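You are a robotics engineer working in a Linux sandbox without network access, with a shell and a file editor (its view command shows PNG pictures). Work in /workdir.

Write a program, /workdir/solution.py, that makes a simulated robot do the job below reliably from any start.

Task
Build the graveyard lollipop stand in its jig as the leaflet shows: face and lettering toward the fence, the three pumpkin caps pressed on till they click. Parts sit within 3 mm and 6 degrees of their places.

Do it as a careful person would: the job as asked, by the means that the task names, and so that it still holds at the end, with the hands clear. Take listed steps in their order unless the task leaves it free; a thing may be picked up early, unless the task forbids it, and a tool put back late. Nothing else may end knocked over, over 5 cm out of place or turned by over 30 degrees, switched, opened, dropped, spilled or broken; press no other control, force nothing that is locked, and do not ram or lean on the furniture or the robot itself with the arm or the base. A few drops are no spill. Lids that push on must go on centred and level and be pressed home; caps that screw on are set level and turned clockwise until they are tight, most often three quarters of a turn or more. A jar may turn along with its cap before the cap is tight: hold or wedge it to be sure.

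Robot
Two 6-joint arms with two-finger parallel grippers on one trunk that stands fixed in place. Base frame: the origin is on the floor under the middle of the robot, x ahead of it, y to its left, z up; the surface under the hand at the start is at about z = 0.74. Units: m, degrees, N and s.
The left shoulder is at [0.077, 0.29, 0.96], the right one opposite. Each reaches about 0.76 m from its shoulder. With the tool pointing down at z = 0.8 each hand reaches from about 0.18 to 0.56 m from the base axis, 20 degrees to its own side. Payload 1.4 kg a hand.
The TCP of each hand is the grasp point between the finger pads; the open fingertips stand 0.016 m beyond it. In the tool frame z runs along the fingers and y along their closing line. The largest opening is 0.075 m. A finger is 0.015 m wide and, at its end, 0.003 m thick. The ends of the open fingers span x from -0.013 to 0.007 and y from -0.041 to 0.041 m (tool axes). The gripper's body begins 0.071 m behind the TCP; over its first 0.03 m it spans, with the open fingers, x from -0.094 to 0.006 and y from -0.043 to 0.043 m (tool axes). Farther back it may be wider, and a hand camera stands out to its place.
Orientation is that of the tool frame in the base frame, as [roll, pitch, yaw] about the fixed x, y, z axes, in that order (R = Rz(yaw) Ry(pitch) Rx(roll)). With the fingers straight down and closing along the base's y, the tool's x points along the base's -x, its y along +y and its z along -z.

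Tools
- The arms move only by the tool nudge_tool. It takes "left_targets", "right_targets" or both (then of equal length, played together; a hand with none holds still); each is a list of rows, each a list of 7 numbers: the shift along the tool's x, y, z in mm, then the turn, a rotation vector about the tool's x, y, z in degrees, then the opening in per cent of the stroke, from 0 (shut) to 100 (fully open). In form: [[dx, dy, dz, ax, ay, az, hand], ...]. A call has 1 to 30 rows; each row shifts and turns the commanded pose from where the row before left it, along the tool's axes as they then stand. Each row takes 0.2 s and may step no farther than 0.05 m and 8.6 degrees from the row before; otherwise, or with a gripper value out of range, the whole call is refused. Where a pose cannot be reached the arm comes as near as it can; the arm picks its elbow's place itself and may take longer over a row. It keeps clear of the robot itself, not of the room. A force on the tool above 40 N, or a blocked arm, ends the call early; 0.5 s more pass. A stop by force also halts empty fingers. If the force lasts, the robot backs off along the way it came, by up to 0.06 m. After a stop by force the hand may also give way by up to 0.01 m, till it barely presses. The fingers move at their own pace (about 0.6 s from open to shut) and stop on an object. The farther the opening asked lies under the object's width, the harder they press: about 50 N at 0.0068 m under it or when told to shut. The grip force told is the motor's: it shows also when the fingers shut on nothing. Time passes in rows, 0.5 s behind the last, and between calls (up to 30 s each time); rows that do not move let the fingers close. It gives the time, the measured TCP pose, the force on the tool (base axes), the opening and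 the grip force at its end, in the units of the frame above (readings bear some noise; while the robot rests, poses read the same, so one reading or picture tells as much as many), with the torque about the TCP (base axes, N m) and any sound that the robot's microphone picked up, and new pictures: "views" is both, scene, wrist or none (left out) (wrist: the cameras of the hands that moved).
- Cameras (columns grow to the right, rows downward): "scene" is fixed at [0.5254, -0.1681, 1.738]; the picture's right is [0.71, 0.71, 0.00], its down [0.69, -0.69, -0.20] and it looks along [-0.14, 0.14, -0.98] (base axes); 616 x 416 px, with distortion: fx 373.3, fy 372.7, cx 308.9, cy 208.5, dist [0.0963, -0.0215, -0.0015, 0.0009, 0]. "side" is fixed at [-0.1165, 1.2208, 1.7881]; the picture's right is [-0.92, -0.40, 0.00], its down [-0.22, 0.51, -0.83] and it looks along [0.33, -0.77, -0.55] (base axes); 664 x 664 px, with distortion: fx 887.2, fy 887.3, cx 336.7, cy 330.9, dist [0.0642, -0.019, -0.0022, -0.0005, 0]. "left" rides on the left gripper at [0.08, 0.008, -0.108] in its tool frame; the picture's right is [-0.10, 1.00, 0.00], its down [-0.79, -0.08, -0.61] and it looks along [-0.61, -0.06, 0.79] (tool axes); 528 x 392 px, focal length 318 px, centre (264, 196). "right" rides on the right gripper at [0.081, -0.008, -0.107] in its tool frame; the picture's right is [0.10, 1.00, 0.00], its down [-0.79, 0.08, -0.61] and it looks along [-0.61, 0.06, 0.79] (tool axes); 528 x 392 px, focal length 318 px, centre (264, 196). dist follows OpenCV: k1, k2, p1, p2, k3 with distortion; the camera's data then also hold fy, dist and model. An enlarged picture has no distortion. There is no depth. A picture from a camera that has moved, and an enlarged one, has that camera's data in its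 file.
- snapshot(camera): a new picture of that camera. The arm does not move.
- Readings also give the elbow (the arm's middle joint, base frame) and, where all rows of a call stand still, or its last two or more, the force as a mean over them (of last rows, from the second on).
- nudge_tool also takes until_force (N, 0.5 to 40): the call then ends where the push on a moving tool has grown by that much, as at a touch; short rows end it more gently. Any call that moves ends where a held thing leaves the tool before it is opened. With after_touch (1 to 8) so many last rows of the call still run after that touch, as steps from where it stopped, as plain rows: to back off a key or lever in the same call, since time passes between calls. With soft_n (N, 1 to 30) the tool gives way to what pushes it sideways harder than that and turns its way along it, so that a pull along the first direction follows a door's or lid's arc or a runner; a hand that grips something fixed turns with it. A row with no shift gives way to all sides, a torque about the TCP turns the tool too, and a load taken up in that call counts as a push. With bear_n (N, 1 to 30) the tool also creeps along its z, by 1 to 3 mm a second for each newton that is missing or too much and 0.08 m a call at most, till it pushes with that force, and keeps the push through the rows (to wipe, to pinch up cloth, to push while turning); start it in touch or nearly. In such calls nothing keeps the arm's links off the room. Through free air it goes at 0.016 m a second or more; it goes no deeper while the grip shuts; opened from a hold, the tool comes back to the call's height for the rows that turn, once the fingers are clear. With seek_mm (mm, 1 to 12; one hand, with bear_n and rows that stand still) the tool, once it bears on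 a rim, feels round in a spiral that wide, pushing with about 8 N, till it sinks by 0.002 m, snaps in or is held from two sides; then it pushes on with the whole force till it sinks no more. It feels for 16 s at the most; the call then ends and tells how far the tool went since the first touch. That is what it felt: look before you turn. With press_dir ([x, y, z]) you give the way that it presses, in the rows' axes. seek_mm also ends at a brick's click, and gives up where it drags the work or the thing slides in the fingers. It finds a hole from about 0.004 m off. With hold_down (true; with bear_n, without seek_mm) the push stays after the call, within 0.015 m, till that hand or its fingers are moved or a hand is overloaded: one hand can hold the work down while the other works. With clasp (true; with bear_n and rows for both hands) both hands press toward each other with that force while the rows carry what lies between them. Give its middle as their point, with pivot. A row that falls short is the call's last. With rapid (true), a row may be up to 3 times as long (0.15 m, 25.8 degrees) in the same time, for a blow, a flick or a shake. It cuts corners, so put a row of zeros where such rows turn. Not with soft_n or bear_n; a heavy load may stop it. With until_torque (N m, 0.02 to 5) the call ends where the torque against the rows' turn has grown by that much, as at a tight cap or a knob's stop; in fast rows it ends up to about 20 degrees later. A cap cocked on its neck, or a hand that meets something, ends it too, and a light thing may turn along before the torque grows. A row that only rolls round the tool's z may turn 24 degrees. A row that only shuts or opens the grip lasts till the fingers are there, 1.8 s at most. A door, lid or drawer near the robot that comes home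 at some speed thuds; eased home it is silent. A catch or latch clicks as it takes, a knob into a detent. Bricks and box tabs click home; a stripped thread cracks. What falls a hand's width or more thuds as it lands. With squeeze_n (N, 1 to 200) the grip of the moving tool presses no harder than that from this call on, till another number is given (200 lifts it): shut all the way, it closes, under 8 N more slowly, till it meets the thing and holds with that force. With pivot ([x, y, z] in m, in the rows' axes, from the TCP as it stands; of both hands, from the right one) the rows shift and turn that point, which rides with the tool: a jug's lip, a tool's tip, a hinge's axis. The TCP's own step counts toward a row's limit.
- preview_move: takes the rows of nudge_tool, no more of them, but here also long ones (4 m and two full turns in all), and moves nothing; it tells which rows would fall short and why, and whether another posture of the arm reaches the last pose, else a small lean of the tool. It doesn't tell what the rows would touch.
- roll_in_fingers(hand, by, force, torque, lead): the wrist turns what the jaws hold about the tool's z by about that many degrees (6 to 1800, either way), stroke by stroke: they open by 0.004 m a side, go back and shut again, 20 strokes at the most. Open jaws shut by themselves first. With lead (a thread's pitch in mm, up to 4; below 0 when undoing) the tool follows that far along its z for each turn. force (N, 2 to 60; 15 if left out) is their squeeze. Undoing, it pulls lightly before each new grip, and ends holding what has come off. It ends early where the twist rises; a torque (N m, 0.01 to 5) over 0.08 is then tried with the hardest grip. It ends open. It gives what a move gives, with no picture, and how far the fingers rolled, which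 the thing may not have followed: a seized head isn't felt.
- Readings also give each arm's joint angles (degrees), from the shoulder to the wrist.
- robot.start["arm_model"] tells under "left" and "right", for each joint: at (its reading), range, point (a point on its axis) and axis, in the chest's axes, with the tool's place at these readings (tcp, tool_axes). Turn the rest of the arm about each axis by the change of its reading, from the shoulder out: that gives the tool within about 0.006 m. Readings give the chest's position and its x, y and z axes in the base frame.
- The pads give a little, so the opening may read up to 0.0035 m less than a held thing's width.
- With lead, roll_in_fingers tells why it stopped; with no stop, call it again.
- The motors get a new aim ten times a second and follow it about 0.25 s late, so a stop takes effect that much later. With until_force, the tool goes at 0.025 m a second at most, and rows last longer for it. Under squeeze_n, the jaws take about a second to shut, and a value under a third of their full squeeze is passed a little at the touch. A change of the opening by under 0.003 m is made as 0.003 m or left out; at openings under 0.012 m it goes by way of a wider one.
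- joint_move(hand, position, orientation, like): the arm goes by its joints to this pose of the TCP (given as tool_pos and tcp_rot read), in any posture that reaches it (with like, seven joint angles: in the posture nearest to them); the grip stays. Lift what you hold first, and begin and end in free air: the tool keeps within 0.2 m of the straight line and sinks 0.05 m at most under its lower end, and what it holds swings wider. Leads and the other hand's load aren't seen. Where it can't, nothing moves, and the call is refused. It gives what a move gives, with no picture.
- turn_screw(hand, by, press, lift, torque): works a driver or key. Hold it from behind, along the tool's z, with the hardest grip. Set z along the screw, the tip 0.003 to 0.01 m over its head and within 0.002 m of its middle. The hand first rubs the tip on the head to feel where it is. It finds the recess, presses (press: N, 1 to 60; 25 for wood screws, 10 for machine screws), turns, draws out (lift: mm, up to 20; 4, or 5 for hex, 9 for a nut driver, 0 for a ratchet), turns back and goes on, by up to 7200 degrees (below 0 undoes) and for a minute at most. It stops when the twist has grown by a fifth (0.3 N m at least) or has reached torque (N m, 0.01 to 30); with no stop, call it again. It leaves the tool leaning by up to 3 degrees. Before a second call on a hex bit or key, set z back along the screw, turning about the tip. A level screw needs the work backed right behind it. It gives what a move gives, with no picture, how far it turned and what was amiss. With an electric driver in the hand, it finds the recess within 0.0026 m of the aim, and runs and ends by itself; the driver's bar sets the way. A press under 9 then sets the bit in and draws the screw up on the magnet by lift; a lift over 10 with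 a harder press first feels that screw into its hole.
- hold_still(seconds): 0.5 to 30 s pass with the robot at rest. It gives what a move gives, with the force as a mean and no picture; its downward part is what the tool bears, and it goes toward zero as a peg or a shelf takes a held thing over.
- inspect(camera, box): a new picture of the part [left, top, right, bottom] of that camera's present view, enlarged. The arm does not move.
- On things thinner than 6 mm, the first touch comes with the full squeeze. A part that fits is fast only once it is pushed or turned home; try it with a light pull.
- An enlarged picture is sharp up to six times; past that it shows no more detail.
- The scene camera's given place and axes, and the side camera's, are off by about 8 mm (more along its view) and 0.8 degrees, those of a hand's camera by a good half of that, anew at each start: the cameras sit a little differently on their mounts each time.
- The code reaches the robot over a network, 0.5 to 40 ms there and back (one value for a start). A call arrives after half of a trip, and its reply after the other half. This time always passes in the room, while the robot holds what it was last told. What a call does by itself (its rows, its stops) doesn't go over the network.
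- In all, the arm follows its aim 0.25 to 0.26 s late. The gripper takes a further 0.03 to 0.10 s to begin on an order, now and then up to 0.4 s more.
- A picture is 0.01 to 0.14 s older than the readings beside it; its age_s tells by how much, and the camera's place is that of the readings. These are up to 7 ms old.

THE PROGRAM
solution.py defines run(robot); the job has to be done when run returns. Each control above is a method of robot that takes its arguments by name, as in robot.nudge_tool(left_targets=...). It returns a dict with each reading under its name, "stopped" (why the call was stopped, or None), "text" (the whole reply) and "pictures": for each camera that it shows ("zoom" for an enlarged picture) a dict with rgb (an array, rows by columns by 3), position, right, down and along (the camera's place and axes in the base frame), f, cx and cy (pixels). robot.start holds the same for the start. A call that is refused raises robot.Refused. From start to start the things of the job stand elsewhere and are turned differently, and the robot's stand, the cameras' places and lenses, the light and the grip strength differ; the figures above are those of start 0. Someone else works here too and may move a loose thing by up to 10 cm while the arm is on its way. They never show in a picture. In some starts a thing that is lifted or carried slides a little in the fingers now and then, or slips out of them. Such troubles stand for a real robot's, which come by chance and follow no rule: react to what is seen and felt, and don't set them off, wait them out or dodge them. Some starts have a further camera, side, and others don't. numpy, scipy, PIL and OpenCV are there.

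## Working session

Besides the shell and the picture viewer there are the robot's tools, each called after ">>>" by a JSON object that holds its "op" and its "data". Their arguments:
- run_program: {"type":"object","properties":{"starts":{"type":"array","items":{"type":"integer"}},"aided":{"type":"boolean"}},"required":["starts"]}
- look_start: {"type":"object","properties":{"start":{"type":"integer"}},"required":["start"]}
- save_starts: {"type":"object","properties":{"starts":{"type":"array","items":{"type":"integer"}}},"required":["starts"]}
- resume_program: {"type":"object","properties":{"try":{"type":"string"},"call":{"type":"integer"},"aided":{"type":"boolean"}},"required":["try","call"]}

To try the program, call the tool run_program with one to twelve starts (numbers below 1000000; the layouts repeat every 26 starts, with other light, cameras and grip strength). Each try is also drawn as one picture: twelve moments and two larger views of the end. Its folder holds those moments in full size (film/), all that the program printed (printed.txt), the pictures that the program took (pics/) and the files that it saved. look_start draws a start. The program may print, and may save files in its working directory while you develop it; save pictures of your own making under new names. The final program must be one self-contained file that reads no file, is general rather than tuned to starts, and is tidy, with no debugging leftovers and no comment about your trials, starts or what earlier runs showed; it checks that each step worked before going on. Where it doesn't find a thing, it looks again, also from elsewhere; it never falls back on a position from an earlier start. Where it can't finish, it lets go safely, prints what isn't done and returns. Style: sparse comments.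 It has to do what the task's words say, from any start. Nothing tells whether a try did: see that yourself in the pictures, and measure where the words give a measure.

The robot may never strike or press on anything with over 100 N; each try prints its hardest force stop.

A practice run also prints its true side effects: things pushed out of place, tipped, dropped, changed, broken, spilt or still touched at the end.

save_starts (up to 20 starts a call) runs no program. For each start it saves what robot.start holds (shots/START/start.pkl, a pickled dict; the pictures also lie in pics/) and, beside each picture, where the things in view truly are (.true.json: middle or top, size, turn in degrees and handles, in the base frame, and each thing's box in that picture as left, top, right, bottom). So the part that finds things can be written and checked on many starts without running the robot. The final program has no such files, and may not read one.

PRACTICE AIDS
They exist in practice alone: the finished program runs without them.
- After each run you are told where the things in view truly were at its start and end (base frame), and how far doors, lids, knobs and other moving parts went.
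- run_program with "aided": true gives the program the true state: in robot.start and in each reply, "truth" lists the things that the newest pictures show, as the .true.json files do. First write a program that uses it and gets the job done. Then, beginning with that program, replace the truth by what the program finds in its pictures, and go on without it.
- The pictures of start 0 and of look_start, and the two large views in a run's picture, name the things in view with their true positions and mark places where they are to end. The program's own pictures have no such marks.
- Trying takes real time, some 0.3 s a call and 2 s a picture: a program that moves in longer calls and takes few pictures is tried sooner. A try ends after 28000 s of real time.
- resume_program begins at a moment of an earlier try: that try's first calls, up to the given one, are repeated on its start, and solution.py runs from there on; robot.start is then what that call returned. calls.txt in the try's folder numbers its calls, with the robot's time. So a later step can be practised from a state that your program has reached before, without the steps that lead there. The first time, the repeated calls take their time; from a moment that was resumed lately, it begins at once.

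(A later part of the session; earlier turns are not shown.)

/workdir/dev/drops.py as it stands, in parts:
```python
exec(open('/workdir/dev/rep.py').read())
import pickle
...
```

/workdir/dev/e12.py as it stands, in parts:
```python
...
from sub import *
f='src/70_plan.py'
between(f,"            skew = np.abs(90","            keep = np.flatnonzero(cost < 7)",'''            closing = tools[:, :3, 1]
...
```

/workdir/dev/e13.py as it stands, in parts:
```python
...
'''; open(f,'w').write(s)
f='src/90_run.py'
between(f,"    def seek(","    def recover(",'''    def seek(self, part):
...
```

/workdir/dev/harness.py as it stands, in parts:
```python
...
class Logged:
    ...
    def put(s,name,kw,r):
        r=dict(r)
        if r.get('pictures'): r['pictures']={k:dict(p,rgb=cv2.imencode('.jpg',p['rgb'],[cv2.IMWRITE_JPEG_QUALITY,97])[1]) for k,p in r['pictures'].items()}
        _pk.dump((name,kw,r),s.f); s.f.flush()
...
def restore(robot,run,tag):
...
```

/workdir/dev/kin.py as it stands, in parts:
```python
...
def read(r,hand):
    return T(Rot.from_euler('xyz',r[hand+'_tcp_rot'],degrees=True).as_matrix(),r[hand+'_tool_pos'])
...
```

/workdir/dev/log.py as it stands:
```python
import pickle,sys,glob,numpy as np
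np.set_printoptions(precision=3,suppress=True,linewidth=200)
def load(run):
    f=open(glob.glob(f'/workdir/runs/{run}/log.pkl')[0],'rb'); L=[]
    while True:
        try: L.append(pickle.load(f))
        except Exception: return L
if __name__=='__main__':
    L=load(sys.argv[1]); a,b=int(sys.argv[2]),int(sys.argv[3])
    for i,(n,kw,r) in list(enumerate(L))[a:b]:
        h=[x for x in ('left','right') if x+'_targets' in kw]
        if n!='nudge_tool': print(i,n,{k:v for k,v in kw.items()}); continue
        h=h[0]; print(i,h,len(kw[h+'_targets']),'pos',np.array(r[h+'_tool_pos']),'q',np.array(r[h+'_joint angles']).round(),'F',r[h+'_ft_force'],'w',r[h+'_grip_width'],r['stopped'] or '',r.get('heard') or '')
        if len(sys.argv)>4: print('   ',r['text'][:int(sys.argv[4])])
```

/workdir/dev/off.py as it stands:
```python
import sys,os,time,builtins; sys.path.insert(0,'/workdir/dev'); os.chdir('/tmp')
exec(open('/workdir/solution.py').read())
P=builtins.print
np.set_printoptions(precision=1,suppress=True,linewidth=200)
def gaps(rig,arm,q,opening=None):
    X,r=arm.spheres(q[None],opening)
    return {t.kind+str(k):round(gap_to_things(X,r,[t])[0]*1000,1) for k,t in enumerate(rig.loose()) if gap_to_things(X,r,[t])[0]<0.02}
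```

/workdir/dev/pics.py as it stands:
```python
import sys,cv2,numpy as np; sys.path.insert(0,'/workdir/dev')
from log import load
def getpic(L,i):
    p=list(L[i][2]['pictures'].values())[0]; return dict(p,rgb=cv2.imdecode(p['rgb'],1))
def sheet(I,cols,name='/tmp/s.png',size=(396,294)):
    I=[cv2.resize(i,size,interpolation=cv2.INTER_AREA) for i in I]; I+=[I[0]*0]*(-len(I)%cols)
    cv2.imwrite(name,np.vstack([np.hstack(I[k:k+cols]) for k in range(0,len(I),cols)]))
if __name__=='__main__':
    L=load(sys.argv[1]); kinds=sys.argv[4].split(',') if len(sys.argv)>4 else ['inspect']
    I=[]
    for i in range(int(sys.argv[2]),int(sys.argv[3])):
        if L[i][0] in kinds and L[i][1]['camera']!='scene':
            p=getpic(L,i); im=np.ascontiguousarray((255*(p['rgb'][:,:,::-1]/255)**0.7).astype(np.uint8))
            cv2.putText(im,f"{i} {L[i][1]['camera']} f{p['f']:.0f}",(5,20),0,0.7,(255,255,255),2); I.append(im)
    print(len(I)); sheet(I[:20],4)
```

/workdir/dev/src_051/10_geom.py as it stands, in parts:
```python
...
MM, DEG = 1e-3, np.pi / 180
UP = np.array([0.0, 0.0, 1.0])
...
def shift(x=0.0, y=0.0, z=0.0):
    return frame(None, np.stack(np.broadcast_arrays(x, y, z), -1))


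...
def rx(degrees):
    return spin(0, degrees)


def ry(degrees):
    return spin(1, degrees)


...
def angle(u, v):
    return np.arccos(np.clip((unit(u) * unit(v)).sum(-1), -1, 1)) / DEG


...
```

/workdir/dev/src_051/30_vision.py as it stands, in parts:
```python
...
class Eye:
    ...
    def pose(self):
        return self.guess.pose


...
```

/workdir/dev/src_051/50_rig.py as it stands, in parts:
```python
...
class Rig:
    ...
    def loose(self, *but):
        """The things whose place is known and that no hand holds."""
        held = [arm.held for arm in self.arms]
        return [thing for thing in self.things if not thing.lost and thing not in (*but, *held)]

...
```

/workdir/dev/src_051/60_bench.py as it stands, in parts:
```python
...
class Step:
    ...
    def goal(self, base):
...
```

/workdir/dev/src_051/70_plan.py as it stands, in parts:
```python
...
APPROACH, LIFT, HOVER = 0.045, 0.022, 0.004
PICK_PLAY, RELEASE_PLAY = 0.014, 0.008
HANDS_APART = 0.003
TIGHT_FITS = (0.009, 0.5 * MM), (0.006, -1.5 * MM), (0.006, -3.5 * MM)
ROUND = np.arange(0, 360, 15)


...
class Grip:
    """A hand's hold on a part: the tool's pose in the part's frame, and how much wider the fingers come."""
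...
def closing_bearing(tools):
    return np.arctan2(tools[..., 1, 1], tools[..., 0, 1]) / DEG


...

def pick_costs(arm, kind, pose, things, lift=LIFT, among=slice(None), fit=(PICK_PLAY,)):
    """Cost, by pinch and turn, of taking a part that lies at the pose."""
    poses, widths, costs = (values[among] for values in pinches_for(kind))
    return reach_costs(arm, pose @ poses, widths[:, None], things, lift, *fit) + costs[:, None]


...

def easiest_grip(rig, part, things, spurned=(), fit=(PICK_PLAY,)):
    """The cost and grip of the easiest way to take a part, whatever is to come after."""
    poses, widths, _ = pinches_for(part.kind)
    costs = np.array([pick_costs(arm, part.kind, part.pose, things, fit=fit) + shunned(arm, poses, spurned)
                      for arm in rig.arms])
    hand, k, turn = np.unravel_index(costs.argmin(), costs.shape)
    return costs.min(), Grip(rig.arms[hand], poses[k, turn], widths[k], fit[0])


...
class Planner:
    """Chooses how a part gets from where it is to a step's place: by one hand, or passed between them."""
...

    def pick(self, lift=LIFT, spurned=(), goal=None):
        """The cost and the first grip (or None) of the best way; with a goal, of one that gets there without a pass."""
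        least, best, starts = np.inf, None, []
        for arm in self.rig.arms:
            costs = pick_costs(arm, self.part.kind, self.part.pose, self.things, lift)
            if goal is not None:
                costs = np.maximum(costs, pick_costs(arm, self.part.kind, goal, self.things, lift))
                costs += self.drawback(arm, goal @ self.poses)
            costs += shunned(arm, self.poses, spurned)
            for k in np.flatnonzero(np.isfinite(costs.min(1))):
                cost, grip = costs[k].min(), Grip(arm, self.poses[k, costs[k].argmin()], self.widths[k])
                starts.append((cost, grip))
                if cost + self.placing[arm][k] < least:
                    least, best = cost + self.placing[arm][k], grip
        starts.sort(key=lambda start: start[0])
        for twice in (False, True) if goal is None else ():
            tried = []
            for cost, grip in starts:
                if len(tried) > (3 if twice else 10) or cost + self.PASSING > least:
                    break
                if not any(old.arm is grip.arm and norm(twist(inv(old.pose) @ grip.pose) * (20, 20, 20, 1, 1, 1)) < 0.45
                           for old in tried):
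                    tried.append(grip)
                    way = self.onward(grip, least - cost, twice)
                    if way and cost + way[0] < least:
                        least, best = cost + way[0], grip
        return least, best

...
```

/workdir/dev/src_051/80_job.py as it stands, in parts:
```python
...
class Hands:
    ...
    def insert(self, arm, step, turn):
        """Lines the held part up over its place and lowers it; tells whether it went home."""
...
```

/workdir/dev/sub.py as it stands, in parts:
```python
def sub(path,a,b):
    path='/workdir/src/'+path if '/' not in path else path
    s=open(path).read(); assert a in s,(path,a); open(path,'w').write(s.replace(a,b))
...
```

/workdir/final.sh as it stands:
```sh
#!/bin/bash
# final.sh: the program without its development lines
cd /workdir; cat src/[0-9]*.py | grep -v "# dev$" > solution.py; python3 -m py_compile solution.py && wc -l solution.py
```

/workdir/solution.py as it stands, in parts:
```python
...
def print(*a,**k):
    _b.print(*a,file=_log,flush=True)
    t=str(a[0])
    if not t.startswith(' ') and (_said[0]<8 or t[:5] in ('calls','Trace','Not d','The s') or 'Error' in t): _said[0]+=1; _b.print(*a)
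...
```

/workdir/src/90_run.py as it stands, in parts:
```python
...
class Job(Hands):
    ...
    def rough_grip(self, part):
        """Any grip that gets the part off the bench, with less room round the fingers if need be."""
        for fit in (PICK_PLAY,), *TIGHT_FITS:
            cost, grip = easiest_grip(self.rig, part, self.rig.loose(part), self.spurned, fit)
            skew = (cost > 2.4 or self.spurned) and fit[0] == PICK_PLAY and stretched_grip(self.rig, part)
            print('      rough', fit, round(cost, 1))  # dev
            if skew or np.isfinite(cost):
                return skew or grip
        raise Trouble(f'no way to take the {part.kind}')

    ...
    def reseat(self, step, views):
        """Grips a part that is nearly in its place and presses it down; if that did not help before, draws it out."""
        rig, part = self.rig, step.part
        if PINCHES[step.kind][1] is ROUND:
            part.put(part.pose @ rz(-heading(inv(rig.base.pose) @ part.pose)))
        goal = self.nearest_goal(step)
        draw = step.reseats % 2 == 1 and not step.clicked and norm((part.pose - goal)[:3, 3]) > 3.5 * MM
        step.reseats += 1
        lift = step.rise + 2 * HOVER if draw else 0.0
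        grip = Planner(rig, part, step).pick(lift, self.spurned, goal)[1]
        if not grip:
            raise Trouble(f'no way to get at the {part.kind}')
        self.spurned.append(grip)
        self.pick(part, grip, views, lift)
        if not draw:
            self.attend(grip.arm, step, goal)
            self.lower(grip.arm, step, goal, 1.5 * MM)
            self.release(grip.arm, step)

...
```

```bash
cd /workdir && grep -n "post" runs/051_start267/trace.txt | grep -v "  fit " | cut -c1-140 | head -50; sed -n 254,264p runs/051_start267/trace.txt | cut -c1-140; ls runs/051_start267 | grep survey | tr '\n' ' '; cat dev/rep.py
```

```text
5:    find post (np.float64(0.69), array([-192.,  209.,   -3.]), 0)
6:    find post (np.float64(0.68), array([139., 123.,  -3.]), 0)
7:    find post (np.float64(0.63), array([ 49., 266.,  -3.]), 0)
31:    find post (np.float64(0.37), array([ 51., 225., -21.]), 90)
32:  [215] survey lost: ['post']
35:    find post (np.float64(0.38), array([ 51., 225., -21.]), 90)
36:  [224] survey lost: ['post']
58:    find post (np.float64(0.39), array([ 52., 224., -21.]), 90)
59:  [313] survey lost: ['post']
106:    find post (np.float64(0.38), array([ 51., 224., -21.]), 90)
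107:  [467] survey lost: ['post']
148:    find post (np.float64(0.37), array([ 52., 224., -21.]), 90)
149:  [639] survey lost: ['post']
181:    find post (np.float64(0.39), array([ 52., 224., -21.]), 90)
182:  [749] survey lost: ['post']
213:    find post (np.float64(0.36), array([ 53., 224., -20.]), 90)
214:  [868] survey lost: ['post']
230:    find post (np.float64(0.36), array([ 53., 224., -20.]), 90)
231:  [945] survey lost: ['post']
250:    find post (np.float64(0.38), array([ 53., 225., -20.]), 90)
251:  [1008] survey lost: ['post']
263:    find post (np.float64(0.39), array([ 53., 224., -20.]), 90)
264:  [1068] survey lost: ['post']
289:    find post (np.float64(0.38), array([ 51., 224., -21.]), 90)
290:  [1196] survey lost: ['post']
306:    find post (np.float64(0.37), array([ 51., 224., -21.]), 90)
307:  [1271] survey lost: ['post']
333:    find post (np.float64(0.39), array([ 53., 224., -20.]), 90)
334:  [1376] survey lost: ['post']
360:    find post (np.float64(0.37), array([ 53., 224., -20.]), 90)
361:  [1474] survey lost: ['post']
384:    find post (np.float64(0.38), array([ 53., 224., -20.]), 90)
385:  [1567] survey lost: ['post']
406: STEP 9 post
408:    find post (np.float64(0.37), array([ 53., 225., -20.]), 90)
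409:  [1656] survey lost: ['post']
410:  [1656] examine post [-192.  209.   -3.] tilt 0
417:  [1668] pick right post w15 play 14 tilt 50 at [ 0.  0. 17.]
435: STEP 10 post
437:    find post (np.float64(0.38), array([ 53., 224., -20.]), 90)
438:  [1757] survey lost: ['post']
439:  [1757] examine post [139. 123.  -3.] tilt 0
446:  [1771] pick left post w15 play 14 tilt 50 at [ 0.  0. 17.]
454:no proper hold of the post
456:    find post (np.float64(0.35), array([ 52., 224., -21.]), 90)
457:  [1838] survey lost: ['post']
458:  [1838] examine post [139. 123.  -1.] tilt 1
465:  [1853] pick left post w15 play 14 tilt 60 at [ 0.  0. 17.]
487: STEP 11 post
489:    find post (np.float64(0.38), array([ 53., 224., -20.]), 90)
    result 2.8 [ 0.1 -0.7  0.1] lean 1.1 3.7 yaw -1
  [1022] reseat 
  [1022] pick right red w26 play 14 tilt 25 at [ 2.  1. 86.]
      fit 166 red sup 0.91 n 393 z [-0.3  0.1 -0.1 -0.2  0.  -0. ] sd 1.60
      fit 167 red sup 0.93 n 1096 z [ 0.   0.1  0.   0.1 -0.  -0. ] sd 1.04
      fit 168 red sup 0.91 n 455 z [-0.1  0.1 -0.1 -0.3  0.1 -0. ] sd 1.58
      fit 169 red sup 0.90 n 441 z [ 1.   0.   0.   0.2  1.1 -0.1] sd 1.49
out of reach
  [1054] recover 
    find post (np.float64(0.39), array([ 53., 224., -20.]), 90)
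  [1068] survey lost: ['post']
survey_0128.jpg survey_0137.jpg survey_0215.jpg survey_0224.jpg survey_0313.jpg survey_0467.jpg survey_0639.jpg survey_0749.jpg survey_0868.jpg survey_0945.jpg survey_1008.jpg survey_1068.jpg survey_1196.jpg survey_1271.jpg survey_1376.jpg survey_1474.jpg survey_1567.jpg survey_1656.jpg survey_1757.jpg survey_1838.jpg survey_1966.jpg survey_2096.jpg survey_2164.jpg survey_2362.jpg survey_2450.jpg survey_2579.jpg survey_2683.jpg survey_2828.jpg exec(open('/workdir/dev/off.py').read())
from log import load
from pics import getpic, sheet
_quiet[0]=1
def sync(job,L,i):
    """readings as of call i"""
    j=i
    while 'left_tool_pos' not in L[j][2]: j-=1
    job.rig.note(L[j][2])
def views_at(job,L,i,zoom=True):
    """snapshot i and the inspect that follows"""
    assert L[i][0]=='snapshot',L[i][0]
    sync(job,L,i); arm=[a for a in job.rig.arms if a.hand==L[i][1]['camera']][0]
    v=View(getpic(L,i),job.rig.eye(arm)); V=[v]
    if zoom and L[i+1][0]=='inspect': V.append(View(getpic(L,i+1),v.eye))
    return arm,V
def snaps(L,a,b): return [i for i in range(a,min(b,len(L))) if L[i][0]=='snapshot' and L[i][1]['camera']!='scene']
def show_fit(fit,views=None,crop=True):
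    shape,V,bl=fit.seen; I=[]
    for v in views or V:
        pose=fit.seen_by(v); uv=v.project(apply(pose,np.vstack(shape.corners))); c=(uv.max(0)+uv.min(0))/2; h=max((uv.max(0)-uv.min(0))/(1.33,1))*0.65+4
        k=392/(2*h); M=np.array([[k,0,264-k*(c[0]-.5)],[0,k,196-k*(c[1]-.5)]])
        im=cv2.warpAffine(np.ascontiguousarray((255*(v.raw[:,:,::-1]/255)**0.7).astype(np.uint8)),M,(528,392),flags=cv2.INTER_CUBIC)
        o=Outline(shape,pose,v,bl,200)
        for p,kk in zip(o.uv,o.kind):
            p=M@np.r_[p-.5,1]; cv2.circle(im,(int(p[0]*16),int(p[1]*16)),16,[(255,255,0),(255,0,255),(0,255,255)][kk],-1,cv2.LINE_AA,4)
        I.append(im)
    return I
```

```bash
cd /workdir && cat src/65_survey.py
```

```text
# ------------------------------------------------------------------ survey

UPRIGHT, ON_BACK, ON_FRONT = np.eye(4), ry(90), ry(-90)

# Per kind: its most telling material, how high that sits on it (mm), and the ways in which it comes to rest.
LOOKS = {
    'pegged': ('bark', 35, [UPRIGHT, ON_BACK]), 'forked': ('bark', 90, [UPRIGHT, ON_BACK]),
    'ghost': ('white', 40, [UPRIGHT, ON_BACK, ON_FRONT]), 'cross': ('stone', 49, [UPRIGHT, ON_BACK]),
    'round': ('stone', 30, [UPRIGHT, ON_BACK]), 'pointed': ('stone', 30, [UPRIGHT, ON_BACK]),
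    'post': ('black', 11, [UPRIGHT, ON_BACK]), 'rail': ('black', 4.5, [UPRIGHT, ON_BACK]),
    'cap': ('orange', 9, [UPRIGHT, ON_BACK, ry(145)]), 'leaflet': ('paper', 20, [ry(28.7)]),
    'rack': ('pine', 0, [UPRIGHT]), 'tray': ('pine', 0, [UPRIGHT]),
    **{colour: (colour, 90, [ry(83)]) for colour in STICK_HOLES},
}


def mosaic(robot, wide, X, zoom=3):
    """One sharp picture, pieced together from enlargements, of the part of the scene view that shows the points X."""
    uv = wide.project(X)
    uv = uv[wide.shows(uv, 0)]
    low, high = np.floor(uv.min(0)), np.ceil(uv.max(0))
    size = tuple(int(v) for v in zoom * (high - low))
    f, centre = zoom * wide.f, zoom * (wide.centre - low)

    def paste(picture, canvas):
        k = f / picture['f']
        corner = centre - 0.5 - k * (np.array([picture['cx'], picture['cy']]) - 0.5)
        return cv2.warpAffine(picture['rgb'], np.c_[k * np.eye(2), corner], size, canvas, cv2.INTER_LINEAR,
                              cv2.BORDER_TRANSPARENT)

    canvas = paste(wide.picture, np.zeros((*size[::-1], 3), np.uint8))
    tile = wide.size / zoom
    rows = np.floor((uv[:, 1] - low[1]) / (tile[1] - 6))
    for row in np.unique(rows):
        u = uv[rows == row, 0]
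        for left in np.arange(u.min(), u.max() + 1, tile[0] - 6):
            corner = np.clip((left - 3, low[1] + row * (tile[1] - 6) - 3), 0, wide.size - tile)
            box = [int(v) for v in (*corner, *(corner + tile))]
            canvas = paste(robot.inspect(camera='scene', box=box)['pictures']['zoom'], canvas)
    return View({'rgb': canvas, 'f': f, 'cx': centre[0], 'cy': centre[1]}, wide.eye)


def anchor(kind):
    return np.array([0, 0, LOOKS[kind][1] * MM])


def rested(kind, turn):
    """The pose, so turned, in which a thing stands on the level zero with its anchor over the origin."""
    pose = turn @ frame(None, -anchor(kind))
    return shift(z=-apply(pose, np.vstack(SHAPES[kind].corners))[:, 2].min()) @ pose


def ground_level(X, supports, inset=0.0):
    """Height of the bench, or of the flat-topped things on it, under the points."""
    level = np.full(X.shape[:-1], TABLE_Z)
    for thing in supports:
        over = (np.abs(apply(inv(thing.pose), X)[..., :2]) < thing.shape.high[:2] - inset).all(-1)
        level[over] = np.maximum(level[over], thing.pose[2, 3])
    return level


def draped(kind, pose, supports):
    """A lying pose, tilted onto whatever it would cut through."""
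    a, b = grid(np.arange(-40, 41, 4), np.arange(-40, 41, 4))
    about = frame(None, apply(pose, anchor(kind)))
    poses = about @ rx(a) @ ry(b) @ inv(about) @ pose
    X = apply(poses, SKINS[kind][::2])
    lift = (ground_level(X, supports, 0.002) - X[..., 2]).max(1)
    if pose[2, 2] > 0.7 or lift[len(a) // 2] < 0.003:
        return pose
    k = (lift + 0.1 * MM * np.hypot(a, b)).argmin()
    return shift(z=lift[k]) @ poses[k]


def likely_poses(thing, view, spots, blockers, turns, yaws=None, count=6):
    """The best few resting poses for a thing, by a sweep over the spots (points on what it may lie on)."""
    kind, shape, material = thing.kind, thing.shape, LOOKS[thing.kind][0]
    size = norm(np.vstack(shape.corners) - anchor(kind), axis=1).max()
    origin, found = view.eye.pose[:3, 3], []
    view.colours.clear()
    for turn in turns:
        rest = rested(kind, turn)
        X = spots + apply(rest, anchor(kind))
        uv = view.project(X)
        ij = np.clip(uv, 0, view.size - 1).astype(int)
        fitting = view.colour(material, 2)[ij[:, 1], ij[:, 0]] * view.shows(uv)
        keep = np.argsort(-fitting)[:6000]
        keep = keep[fitting[keep] > (0.25 if material != 'pine' else -1)]
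        keep = keep[~hidden(origin, X[keep], [*blockers, *view.eye.blockers])]
        cells = np.floor(spots[keep, :2] / 0.16) @ (1, 100)
        period = 360 / len(PINCHES[kind][1]) if kind in PINCHES and turn is UPRIGHT else 360
        for cell in np.unique(cells):
            at = spots[keep[cells == cell]]
            middle = at[norm(at - at.mean(0), axis=1).argmin()]
            blur = (3 if size < 0.04 else 6) * max(1, round(view.f * MM / norm(middle - origin)))
            for yaw in np.arange(0, period, max(5, 0.008 / size / DEG)) if yaws is None else yaws:
                outline = Outline(shape, frame(None, middle) @ rz(yaw) @ rest, view, (), 60, 300)
                if len(outline):
                    poses = frame(None, at) @ rz(yaw) @ rest
                    score = outline.score(poses, blur) / len(outline)
                    found += [(score[k], poses[k]) for k in np.argsort(-score)[:4]]
    best = []
    for _, pose in sorted(found, key=lambda entry: -entry[0])[:400]:
        corners = apply(pose, box_points(shape.low, shape.high))
        if all(norm(corners - other, axis=1).max() > 0.008 + size / 5 for _, other in best):
            best.append((pose, corners))
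    return [pose for pose, _ in best[:count]]


def best_fit(thing, poses, views, blockers, mm=(3, 3, 1), degrees=(1.5, 1.5, 3)):
    """The fit, begun at one of the poses, that agrees best with the views; None if there is no fair one."""
    spot, material = anchor(thing.kind), LOOKS[thing.kind][0]
    fellows = [(shape, pose) for shape, pose in blockers if shape is thing.shape]

    def distinct(fit):
        """Whether the fit is more than a known thing of that material over again."""
        X = apply(fit.pose, np.vstack([spot, facets(thing.kind)[0]]))
        within = (shape.distance(apply(inv(pose), X), shape.materials == material) < 1 * MM for shape, pose in blockers)
        in_line = (hidden(lens, lens + 1.5 * (X - lens), fellows) for lens in (view.eye.pose[:3, 3] for view in views))
        return not any(each[0] or each.mean() > 0.3 for each in within) and any(each.mean() < 0.5 for each in in_line)

    def fair(fit):
        return fit.support > 0.5 and fit.points > 20 and distinct(fit)

    def merit(fit):
        return fit.merit * (0.85 if thing.kind == 'cap' and not thing.handled and fit.pose[2, 2] < 0.9 else 1)

    guesses = [Guess(pose, mm, degrees, frame(None, apply(pose, spot))) for pose in poses]
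    fits = [Fit(thing.shape, guess, views, blockers) for guess in guesses]
    return max(filter(fair, fits), key=merit, default=None)


class Survey:
    """Keeps track of the things on the bench with the scene camera."""

    AREAS = {'leaflet': ((0.06, 0.28), (-0.22, 0.22)), 'rack': ((-0.28, 0.14), (-0.38, -0.16)),
             'tray': ((-0.28, 0.18), (0.14, 0.36))}

    def __init__(self, rig, parts, camera, balance):
        self.rig, self.parts, self.camera, self.balance = rig, parts, camera, balance
        self.holders = {kind: Thing(kind) for kind in self.AREAS}
        self.blocks = Thing('blocks')
        self.phantoms, self.latest = [], None
        for part in parts:
            part.racked = part.kind in RACK_PLACES
        rig.things += [*self.holders.values(), self.blocks, *parts]

    def view(self):
        """The whole bench, with the camera's pose tied to the base."""
        rig = self.rig
        picture = straightened(rig.robot.snapshot(camera='scene')['pictures']['scene'])
        eye = Eye(Guess(self.camera, (3, 3, 8), 0.6), self.balance, rig.hands())
        view = mosaic(rig.robot, View(picture, eye), self.spots(*BENCH, 0.02))
        if sight(eye, rig.base.shape, rig.base.pose, [view], rig.blockers(rig.base)):
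            self.camera = eye.pose
        self.latest = view.raw, view.centre
        return view

    def supports(self):
        return [thing for thing in self.rig.loose() if thing.kind in ('base', 'rack', 'tray')]

    def spots(self, xs, ys, step, supports=()):
        """A grid, given in the base's frame, on the bench and the supports; it leaves out the other kit."""
        x, y = grid(np.arange(*xs, step), np.arange(*ys, step))
        X = np.c_[x, y, 0 * x]
        X = apply(self.rig.base.pose, X[np.all([outside(X, *np.transpose(box) * MM) > 0 for box in OTHER_KIT], 0)])
        return np.c_[X[:, :2], ground_level(X, supports)]

    def confirm(self, thing, view):
        """Marks a thing as lost if the view shows that it has left its place."""
        if not thing.lost:
            guess = Guess(thing.pose, 1.5, 1.0, frame(None, apply(thing.pose, thing.shape.middle)))
            fit = Fit(thing.shape, guess, [view], self.rig.blockers(thing))
            moved = norm(apply(fit.pose, thing.shape.middle) - guess.about[:3, 3]) > 0.005
            thing.lost = fit.points > 20 and (fit.support < 0.4 or moved)

    def find_holder(self, holder, view):
        racked = [part for part in self.parts if part.racked and holder.kind == 'rack']
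        solids = [(holder.shape, np.eye(4))] + [(part.shape, RACK_PLACES[part.kind]) for part in racked]
        pieces = [(material, apply(pose, corners) / MM) for shape, pose in solids
                  for material, corners in zip(shape.materials, shape.corners)]
        loaded = Thing(holder.kind, shape=Shape(pieces, floor=-1)) if racked else holder
        blockers = self.rig.blockers(holder, *racked)
        poses = likely_poses(loaded, view, self.spots(*self.AREAS[holder.kind], 0.006), blockers, LOOKS[holder.kind][2],
                             np.arange(-36, 37, 3), 4)
        fit = best_fit(loaded, poses, [view], blockers, (3, 3, 0.5), (0.3, 0.3, 3))
        if fit:
            holder.put(fit.pose)
            for part in racked:
                part.put(fit.pose @ RACK_PLACES[part.kind])
        elif holder.pose is not None:
            holder.lost = False

    def find(self, part, view):
        """Searches a view for a part."""
        spots, turns = self.spots(*BENCH, 0.003, self.supports()), LOOKS[part.kind][2]
        blocked = part.kind == 'rail' and not part.handled
        if blocked:
            spots[:, 2] = TABLE_Z - self.blocks.shape.low[2]
        blockers = self.rig.blockers(self.blocks)
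        poses = likely_poses(part, view, spots, blockers, turns[:1] if part.kind in ('cap', 'rail') else turns)
        poses = [draped(part.kind, pose, self.supports()) for pose in poses
                 if all(kind != part.kind or norm(apply(pose, anchor(kind)) - at) > 0.01 for kind, at in self.phantoms)]
        fit = best_fit(part, poses, [view], blockers)
        self.trace(part, fit)  # dev
        if fit and fit.merit > 0.42:
            part.put(fit.pose)
            part.racked, part.evidence = False, None
            if blocked and self.blocks.lost:
                self.blocks.put(fit.pose)

    def solids(self, but):
        return [(part.shape, part.pose) for part in self.parts if not part.lost and part is not but]

    def find_fallen(self, part, view):
        """Searches for a part where the scene has changed since it was taken up."""
        picture, pose = part.past
        changed = np.maximum(changes(view, *picture), silhouettes(view, [(part.shape, pose)]))
        evidence = Evidence(part.kind, view, self.solids(part), changed)
        spots = self.spots(*BENCH, 0.004) + 0.025 * UP
        votes = np.maximum(evidence.votes[LOOKS[part.kind][0]], 0)
        blur = 0.4 * part.shape.radius * view.f / norm(view.eye.pose[:3, 3] - spots[0])
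        columns, rows = np.clip(view.project(spots), 0, view.size - 1).astype(int).T
        votes = cv2.GaussianBlur(votes, (0, 0), blur)[rows, columns]
        for kind, at in self.phantoms:
            votes[(kind == part.kind) & (norm(spots - at, axis=1) < 0.05)] /= 2
        poses, score = tumbled_poses(part.kind, spots[votes.argmax()], [evidence], 1)
        print('    fallen', part.kind, round(score, 2))  # dev
        if score > 0.06:
            part.put(poses[0])
            part.evidence = evidence

    def update(self, view, wanted):
        """Checks the holders and the wanted parts, and searches for those that are not where they were."""
        for thing in [*self.holders.values(), *wanted]:
            self.confirm(thing, view)
        racked = [part for part in wanted if part.racked]
        self.holders['rack'].lost |= bool(racked) and all(part.lost for part in racked)
        for holder in self.holders.values():
            if holder.lost:
                self.find_holder(holder, view)
                for part in racked:
                    self.confirm(part, view)
        for part in sorted(wanted, key=lambda part: -part.shape.radius):
            if part.lost and part.past:
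                self.find_fallen(part, view)
            if part.lost:
                self.find(part, view)
        view.colours.clear()
```

```bash
cd /workdir && cat dev/off.py; grep -n "def restore" -A22 dev/harness.py; ls runs/051_start279 | grep state; cat > /tmp/g1.py <<'EOF'
exec(open('/workdir/dev/rep.py').read())
job=restore(None,'051_start279',15)
rig=job.rig
for k in (2,3,4):
  step=job.steps[k]; part=step.part; goal=rig.base.pose@step.at
  for lx,ly in ((3.7,3.7),(3.7,-3.7),(-3.7,3.7),(-3.7,-3.7)):
    keep=part.pose
    part.put(goal@shift(z=0.01)@ry(lx)@rx(-ly)@shift(z=-0.01))
    things=rig.loose(part)
    out=[]
    for fit in ((PICK_PLAY,),*TIGHT_FITS):
        c=[np.maximum(pick_costs(a,part.kind,part.pose,things,0.0,fit=fit),pick_costs(a,part.kind,goal,things,0.0,fit=fit)) for a in rig.arms]
        out.append(f'{c[0].min():.1f}/{c[1].min():.1f} n{sum(np.isfinite(x).sum() for x in c)}')
    P(part.kind,lx,ly,out)
    part.put(keep)
EOF
time python3 /tmp/g1.py
```

```text
import sys,os,time,builtins; sys.path.insert(0,'/workdir/dev'); os.chdir('/tmp')
exec(open('/workdir/solution.py').read())
P=builtins.print
np.set_printoptions(precision=1,suppress=True,linewidth=200)
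def gaps(rig,arm,q,opening=None):
    X,r=arm.spheres(q[None],opening)
    return {t.kind+str(k):round(gap_to_things(X,r,[t])[0]*1000,1) for k,t in enumerate(rig.loose()) if gap_to_things(X,r,[t])[0]<0.02}
29:def restore(robot,run,tag):
30-    import glob
31-    u=_U(open(glob.glob(f'/workdir/runs/{run}/state_{tag}.pkl')[0],'rb')); u.robot=robot; n,job=u.load()
32-    for a in job.rig.arms: a.sent=getattr(a,'sent',a.aim)
33-    for s in job.steps: s.doubted=False
34-    for t in job.rig.things: t.past=getattr(t,'past',None); t.evidence=None
35-    job.survey.latest=getattr(job.survey,'latest',None)
36-    if robot is not None:
37-        robot.n=n; was=[a.reading for a in job.rig.arms]; job.rig.note(robot.start); print('restored',[round(norm((a.reading-w)[:3,3])*1000,2) for a,w in zip(job.rig.arms,was)])
38-    return job
39-_run=run
40-def run(robot):
41-    np.set_printoptions(precision=3,suppress=True,linewidth=200)
42-    L=Logged(robot)
43-    try: _run(L)
44-    except Exception: print('Traceback',_tb.format_exc()[-350:])
45-    print('calls',L.n,'real',round(_tm.time()-L.t0),'in calls',round(L.wait))
state_0.pkl
state_1.pkl
state_10.pkl
state_11.pkl
state_12.pkl
state_13.pkl
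state_14.pkl
state_15.pkl
state_2.pkl
state_3.pkl
state_4.pkl
state_5.pkl
state_6.pkl
state_7.pkl
state_8.pkl
state_9.pkl
state_w.pkl
yellow 3.7 3.7 ['1.0/2.3 n118', '0.8/1.7 n215', '0.7/1.2 n244', '0.6/1.0 n264']
yellow 3.7 -3.7 ['1.5/2.5 n43', '1.4/2.0 n91', '1.1/1.7 n183', '0.9/1.3 n224']
yellow -3.7 3.7 ['0.8/1.3 n152', '0.7/1.1 n257', '0.7/1.0 n279', '0.6/0.9 n298']
yellow -3.7 -3.7 ['0.8/2.4 n79', '0.7/1.9 n117', '0.7/1.4 n243', '0.6/1.1 n309']
purple 3.7 3.7 ['inf/2.4 n3', '3.3/1.8 n9', '2.4/1.5 n42', '1.8/1.2 n78']
purple 3.7 -3.7 ['inf/inf n0', 'inf/3.3 n2', '3.4/2.9 n5', '2.4/1.8 n25']
purple -3.7 3.7 ['3.2/1.9 n10', '2.2/1.6 n29', '1.7/1.2 n99', '1.3/1.0 n147']
purple -3.7 -3.7 ['3.1/inf n2', '2.5/3.2 n10', '1.9/1.9 n46', '1.5/1.4 n141']
red 3.7 3.7 ['inf/inf n0', '3.1/4.8 n2', '2.0/1.8 n40', '1.5/1.3 n73']
red 3.7 -3.7 ['inf/2.8 n3', '2.3/1.9 n37', '1.3/1.2 n112', '0.9/0.9 n163']
red -3.7 3.7 ['inf/3.4 n1', 'inf/1.8 n7', '2.3/1.3 n46', '1.6/1.1 n104']
red -3.7 -3.7 ['inf/inf n0', '1.6/1.6 n50', '1.0/0.9 n115', '0.7/0.7 n172']
real	1m6.587s
user	1m59.638s
sys	0m1.157s
```

```bash
cd /workdir && python3 - <<'EOF'
import sys; sys.path.insert(0,'dev')
from sub import sub
sub('src/70_plan.py', """PICK_PLAY, RELEASE_PLAY = 0.014, 0.008
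HANDS_APART = 0.003
TIGHT_FITS = (0.009, 0.5 * MM), (0.006, -1.5 * MM), (0.006, -3.5 * MM)
""", """PICK_PLAY, RELEASE_PLAY = 0.014, 0.008
HANDS_APART = 0.003
# From roomy to tight: how much wider than the part the fingers come, and the least gap to other things.
FITS = (PICK_PLAY, 2.5 * MM), (0.009, 0.5 * MM), (0.006, -1.5 * MM), (0.006, -3.5 * MM)
""")
sub('src/70_plan.py', "among=slice(None), fit=(PICK_PLAY,)):", "among=slice(None), fit=FITS[0]):")
sub('src/70_plan.py', "def easiest_grip(rig, part, things, spurned=(), fit=(PICK_PLAY,)):", "def easiest_grip(rig, part, things, spurned=(), fit=FITS[0]):")
sub('src/70_plan.py', "def pick(self, lift=LIFT, spurned=(), goal=None):", "def pick(self, lift=LIFT, spurned=(), goal=None, fit=FITS[0]):")
sub('src/70_plan.py', """            costs = pick_costs(arm, self.part.kind, self.part.pose, self.things, lift)
            if goal is not None:
                costs = np.maximum(costs, pick_costs(arm, self.part.kind, goal, self.things, lift))
""", """            costs = pick_costs(arm, self.part.kind, self.part.pose, self.things, lift, fit=fit)
            if goal is not None:
                costs = np.maximum(costs, pick_costs(arm, self.part.kind, goal, self.things, lift, fit=fit))
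""")
sub('src/70_plan.py', "Grip(arm, self.poses[k, costs[k].argmin()], self.widths[k])\n                starts", "Grip(arm, self.poses[k, costs[k].argmin()], self.widths[k], fit[0])\n                starts")
sub('src/90_run.py', "        for fit in (PICK_PLAY,), *TIGHT_FITS:\n", "        for fit in FITS:\n")
sub('src/90_run.py', "and fit[0] == PICK_PLAY and stretched_grip", "and fit is FITS[0] and stretched_grip")
sub('src/90_run.py', """        grip = Planner(rig, part, step).pick(lift, self.spurned, goal)[1]
        if not grip:
""", """        planner = Planner(rig, part, step)
        costs, grips = zip(*(planner.pick(lift, self.spurned, goal, fit) for fit in FITS[:3]))
        grip = grips[np.argmin(np.add(costs, (0, 1.3, 3)))]
        if not grip:
""")
EOF
grep -n "TIGHT_FITS" src/* dev/*.py; ./build.sh dev/trace.py dev/harness.py; cat > /tmp/g2.py <<'EOF'
exec(open('/workdir/dev/rep.py').read())
job=restore(None,'051_start279',15)
rig=job.rig
for k in (3,4):
  step=job.steps[k]; part=step.part; goal=rig.base.pose@step.at
  for lx,ly in ((3.7,3.7),(3.7,-3.7),(-3.7,3.7),(-3.7,-3.7)):
    keep=part.pose
    part.put(goal@shift(z=0.01)@ry(lx)@rx(-ly)@shift(z=-0.01))
    pl=Planner(rig,part,step)
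    out=[]
    for fit in FITS[:3]:
        c,g=pl.pick(0.0,(),goal,fit)
        out.append(f'{c:.1f}'+(f' {g.arm.hand} b{closing_bearing(g.pose):.0f} t{angle(g.pose[:3,2],-UP):.0f} w{g.width*1000:.0f}' if g else ''))
    P(part.kind,lx,ly,out)
    part.put(keep)
EOF
time python3 /tmp/g2.py
```

```text
3044 solution.py
purple 3.7 3.7 ['6.6 right b150 t54 w26', '5.9 right b150 t54 w26', '5.6 right b150 t54 w26']
purple 3.7 -3.7 ['inf', '8.2 right b150 t46 w26', '7.8 right b150 t46 w26']
purple -3.7 3.7 ['5.9 right b150 t54 w26', '5.2 right b150 t54 w26', '4.8 right b150 t54 w26']
purple -3.7 -3.7 ['7.1 left b180 t32 w26', '6.5 left b180 t32 w26', '5.9 left b180 t38 w26']
red 3.7 3.7 ['inf', '6.5 left b15 t70 w26', '4.7 right b105 t70 w26']
red 3.7 -3.7 ['7.8 right b135 t54 w26', '4.4 right b90 t70 w26', '3.4 right b90 t70 w26']
red -3.7 3.7 ['9.2 right b135 t50 w26', '5.7 right b150 t46 w26', '5.1 right b105 t70 w26']
red -3.7 -3.7 ['inf', '4.3 right b105 t70 w26', '3.4 right b90 t70 w26']
real	0m37.862s
user	1m5.728s
sys	0m0.664s
```

```bash
cd /workdir && ./final.sh && awk 'length>120{print FILENAME": "FNR}' solution.py; grep -n "dev\b\|trace\|begin(\|globals\|open(\|pickle\|truth" solution.py; python3 -m pyflakes solution.py 2>&1 | head; python3 - <<'EOF'
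import ast,re,collections
src=open('/workdir/solution.py').read()
t=ast.parse(src)
names=collections.Counter(re.findall(r'[A-Za-z_]\w*',src))
for n in ast.walk(t):
    if isinstance(n,(ast.FunctionDef,ast.ClassDef)) and names[n.name]<2: print('unused def',n.name)
    if isinstance(n,ast.Name) and isinstance(n.ctx,ast.Store) and names[n.id]<2: print('unused',n.id,n.lineno)
    if isinstance(n,ast.Attribute) and isinstance(n.ctx,ast.Store) and names[n.attr]<2: print('unused attr',n.attr,n.lineno)
    if isinstance(n,(ast.Import,ast.ImportFrom)):
        for a in n.names:
            if names[(a.asname or a.name).split('.')[0]]<2: print('unused import',a.name)
    if isinstance(n,ast.FunctionDef):
        used={m.id for m in ast.walk(n) if isinstance(m,ast.Name) and isinstance(m.ctx,ast.Load)}
        for m in ast.walk(n):
            if isinstance(m,ast.Name) and isinstance(m.ctx,ast.Store) and m.id not in used and m.id!='_': print('local unused',n.name,m.id,m.lineno)
        for a in n.args.args:
            if a.arg not in used and a.arg!='self': print('arg unused',n.name,a.arg)
EOF
sed -n 1,260p solution.py
```

```text
2914 solution.py
641:    blurs = [b for b in (12, 6, 3) if b < 0.8 * np.sqrt(np.trace(seen))] + [1.5]
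python3.13: No module named pyflakes
local unused find_base count 1327
unused def run
unused def __len__
"""Builds the graveyard lollipop stand.

The base in its jig serves to calibrate the arms and cameras. Each part is
found by fitting its shape to picture edges, picked with a planned grip (passed
between the hands where it has to be turned over), lined up over its place with
both hand cameras, and pushed home.
"""
import contextlib
import functools
import itertools
import re

import cv2
import numpy as np
from scipy.sparse.csgraph import dijkstra
from scipy.spatial import ConvexHull, cKDTree
from scipy.spatial.transform import Rotation

MM, DEG = 1e-3, np.pi / 180
UP = np.array([0.0, 0.0, 1.0])
TABLE_Z = 0.740
BASE_Z = 0.768
RNG = np.random.default_rng(0)
norm = np.linalg.norm


class Trouble(Exception):
    """A step did not work out."""


MISHAPS = Trouble, ValueError, IndexError, cv2.error


# ---------------------------------------------------------------- geometry

def frame(R=None, p=(0, 0, 0)):
    R = np.eye(3) if R is None else np.asarray(R)
    p = np.asarray(p, float)
    M = np.zeros(np.broadcast_shapes(R.shape[:-2], p.shape[:-1]) + (4, 4))
    M[..., :3, :3], M[..., :3, 3], M[..., 3, 3] = R, p, 1
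    return M


def shift(x=0.0, y=0.0, z=0.0):
    return frame(None, np.stack(np.broadcast_arrays(x, y, z), -1))


def spin(axis, degrees):
    a = np.asarray(degrees, float) * DEG
    i, j = (axis + 1) % 3, (axis + 2) % 3
    M = np.zeros(a.shape + (4, 4))
    M[..., axis, axis] = M[..., 3, 3] = 1
    M[..., i, i] = M[..., j, j] = np.cos(a)
    M[..., j, i] = np.sin(a)
    M[..., i, j] = -np.sin(a)
    return M


def rx(degrees):
    return spin(0, degrees)


def ry(degrees):
    return spin(1, degrees)


def rz(degrees):
    return spin(2, degrees)


def inv(M):
    R = np.swapaxes(M[..., :3, :3], -1, -2)
    return frame(R, -(R @ M[..., :3, 3:])[..., 0])


def apply(M, X):
    X = np.asarray(X, float)
    if X.ndim == 1:
        return M[..., :3, :3] @ X + M[..., :3, 3]
    return X @ np.swapaxes(M[..., :3, :3], -1, -2) + M[..., None, :3, 3]


def unit(v):
    return v / np.maximum(norm(v, axis=-1, keepdims=True), 1e-12)


def motion(x):
    """Rigid motion for a shift and a rotation vector."""
    return frame(Rotation.from_rotvec(x[..., 3:]).as_matrix(), x[..., :3])


def twist(M):
    return np.concatenate([M[..., :3, 3], Rotation.from_matrix(M[..., :3, :3]).as_rotvec()], -1)


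def angle(u, v):
    return np.arccos(np.clip((unit(u) * unit(v)).sum(-1), -1, 1)) / DEG


def heading(M):
    return np.arctan2(M[1, 0], M[0, 0]) / DEG


def swing(u, v):
    """The smallest rotation that takes direction u to v."""
    return motion(np.r_[0, 0, 0, unit(np.cross(u, v)) * angle(u, v) * DEG])


def between(A, B, n):
    """n poses on the straight way from A to B, the last being B."""
    return A @ motion(np.arange(1, n + 1)[:, None] / n * twist(inv(A) @ B))


def adjoint(M):
    R = M[:3, :3]
    return np.block([[R, np.cross(M[:3, 3], R.T).T], [np.zeros((3, 3)), R]])


def grid(*axes):
    return [a.ravel() for a in np.meshgrid(*axes, indexing='ij')]


def box_points(low, high):
    return np.array(list(itertools.product(*zip(low, high))))


class Guess:
    """An uncertain pose: about @ motion(root @ z) @ inv(about) @ pose, z being unit noise."""

    def __init__(self, pose, mm=0.0, degrees=0.0, about=None):
        self.pose = pose
        self.about = frame(None, pose[:3, 3]) if about is None else about
        self.root = np.diag(np.r_[np.broadcast_to(mm, 3) * MM, np.broadcast_to(degrees, 3) * DEG])

    def at(self, z):
        return self.about @ motion(z @ self.root.T) @ inv(self.about) @ self.pose

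    def gain(self):
        return adjoint(self.about) @ self.root

    def narrowed(self, z, cov):
        new = Guess(self.at(z), about=self.about)
        new.root = self.root @ np.linalg.cholesky(cov + 1e-12 * np.eye(6))
        return new

    def spread(self, point):
        """Largest standard deviation of a point that rides on the pose."""
        A = self.gain()
        return norm(A[:3] + np.cross(A[3:].T, point).T, 2)


# -------------------------------------------------------------- kinematics

SIDE = {'left': -1, 'right': 1}
Q_LOW = np.array([-148.0, -88, 2, -88, 2, -118])
Q_HIGH = np.array([173.0, 118, 175, 88, 178, 118])
SHOULDER, UPPER, FORE, CRANK, WRIST, REACH, ASIDE = 0.02, 0.264, 0.245, 0.06, 0.074, 0.1665, 0.044
LOWER, STRAIGHT = np.hypot(FORE, CRANK), np.arctan2(CRANK, FORE) / DEG
LENS = {'left': shift(0.0797, 0.008, -0.1073) @ rz(95.7) @ rx(-37.86),
        'right': shift(0.0795, -0.0077, -0.1076) @ rz(84.5) @ rx(-37.86)}


def mount(hand):
    return np.array([0.06, -0.3 * SIDE[hand], 0.96])


def links(hand, q, stand=np.eye(4)):
    """Frames of upper arm, forearm, wrist and tool."""
    s = SIDE[hand]
    q = np.moveaxis(np.asarray(q, float), -1, 0)
    upper = stand @ frame(None, mount(hand)) @ rz(s * q[0]) @ shift(SHOULDER) @ ry(q[1])
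    fore = upper @ shift(z=UPPER) @ ry(q[2])
    wrist = fore @ shift(-CRANK, 0, FORE) @ ry(q[3])
    tool = wrist @ shift(z=WRIST) @ rx(s * (q[4] - 90)) @ rz(s * q[5]) @ shift(ASIDE, 0, REACH)
    return upper, fore, wrist, tool


def forward(hand, q, stand=np.eye(4)):
    return links(hand, q, stand)[3]


def decompose(hand, M):
    """For tool poses: first joint, slope and length of the line from shoulder to wrist, pitch, last two joints."""
    s = SIDE[hand]
    w = apply(M, [-ASIDE, 0, -REACH]) - mount(hand)
    turn = np.arctan2(w[..., 1], w[..., 0]) / DEG
    R = rz(-turn) @ M
    lean = np.arcsin(np.clip(-R[..., 1, 2], -1, 1)) / DEG
    pitch = np.arctan2(R[..., 0, 2], R[..., 2, 2]) / DEG % 360
    R = rx(-lean) @ ry(-pitch) @ R
    roll = np.arctan2(R[..., 1, 0], R[..., 0, 0]) / DEG
    u = np.hypot(w[..., 0], w[..., 1]) - SHOULDER - WRIST * np.sin(pitch * DEG)
    v = w[..., 2] - WRIST * np.cos(pitch * DEG)
    return s * turn, np.arctan2(u, v), np.hypot(u, v), pitch, 90 + s * lean, s * roll


def compose(first, slope, length, pitch, fifth, sixth):
    k = (length ** 2 - UPPER ** 2 - LOWER ** 2) / (2 * UPPER * LOWER)
    bend = np.arccos(np.where(np.abs(k) <= 1, k, np.nan))
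    lift = (slope - np.arctan2(LOWER * np.sin(bend), UPPER + LOWER * np.cos(bend))) / DEG
    elbow = bend / DEG + STRAIGHT
    return np.stack([first, lift, elbow, pitch - lift - elbow, fifth, sixth], -1)


def inverse(hand, M):
    """Joint angles for tool poses; NaN where the arm is too short."""
    return compose(*decompose(hand, M))


def span_of(elbow):
    """Distance from the shoulder to the wrist."""
    return np.sqrt(UPPER ** 2 + LOWER ** 2 + 2 * UPPER * LOWER * np.cos((elbow - STRAIGHT) * DEG))


def drawn_in(hand, M):
    """Tool poses, brought nearer where the arm would be too straight to follow them well."""
    first, slope, length, *rest = decompose(hand, M)
    longest = np.full_like(length, span_of(STRAIGHT + 9))
    return np.where((length > longest)[:, None, None], forward(hand, compose(first, slope, longest, *rest)), M)


def displaced(hand, q, by, sign=1):
    """Joint angles with the tool shifted. Along a nearly straight arm the shift fades away."""
    first, slope, length, *rest = decompose(hand, frame(None, sign * by) @ forward(hand, q))
    before, soft = span_of(q[..., 2]), 2 * MM + 0.7 * np.maximum(by[..., 0], 0)
    slack = soft * np.log1p(np.expm1((UPPER + LOWER - before) / soft) * np.exp((before - length) / soft))
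    return compose(first, slope, UPPER + LOWER - np.maximum(slack, 1e-9), *rest)


def wrist_radius(q):
    """How far the wrist stands before the first joint's axis."""
    leans = np.cumsum(q[..., 1:4], -1) - (0, STRAIGHT, 0)
    return SHOULDER + np.sin(leans * DEG) @ (UPPER, LOWER, WRIST)


def jacobian(hand, q):
    """Shift and turn of the tool, in base axes, per radian of each joint."""
    tool = forward(hand, q)
    moved = twist(inv(tool) @ forward(hand, q + 0.01 * np.eye(6))) / (0.01 * DEG)
    return np.c_[moved[:, :3] @ tool[:3, :3].T, moved[:, 3:] @ tool[:3, :3].T].T


def gravity(q):
    """Rough load on each joint, N m."""
    wrist = 1.5 * np.sin(q[..., 1:4].sum(-1) * DEG)
    elbow = wrist + 5.1 * np.sin((q[..., 1] + q[..., 2] - STRAIGHT) * DEG)
    shoulder = elbow + 8.5 * np.sin(q[..., 1] * DEG)
    zero = np.zeros_like(wrist)
    return np.stack([zero, shoulder, elbow, wrist, zero, zero], -1)


def tool_pose(yaw, tilt, roll=0.0):
    """Fingers down, then leant by tilt toward the heading yaw."""
    return rz(yaw) @ ry(180 - np.asarray(tilt, float)) @ rz(roll)


# ------------------------------------------------------------------ shapes

def outside(X, low, high):
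    beyond = np.maximum(np.maximum(low - X, X - high), 0)
```

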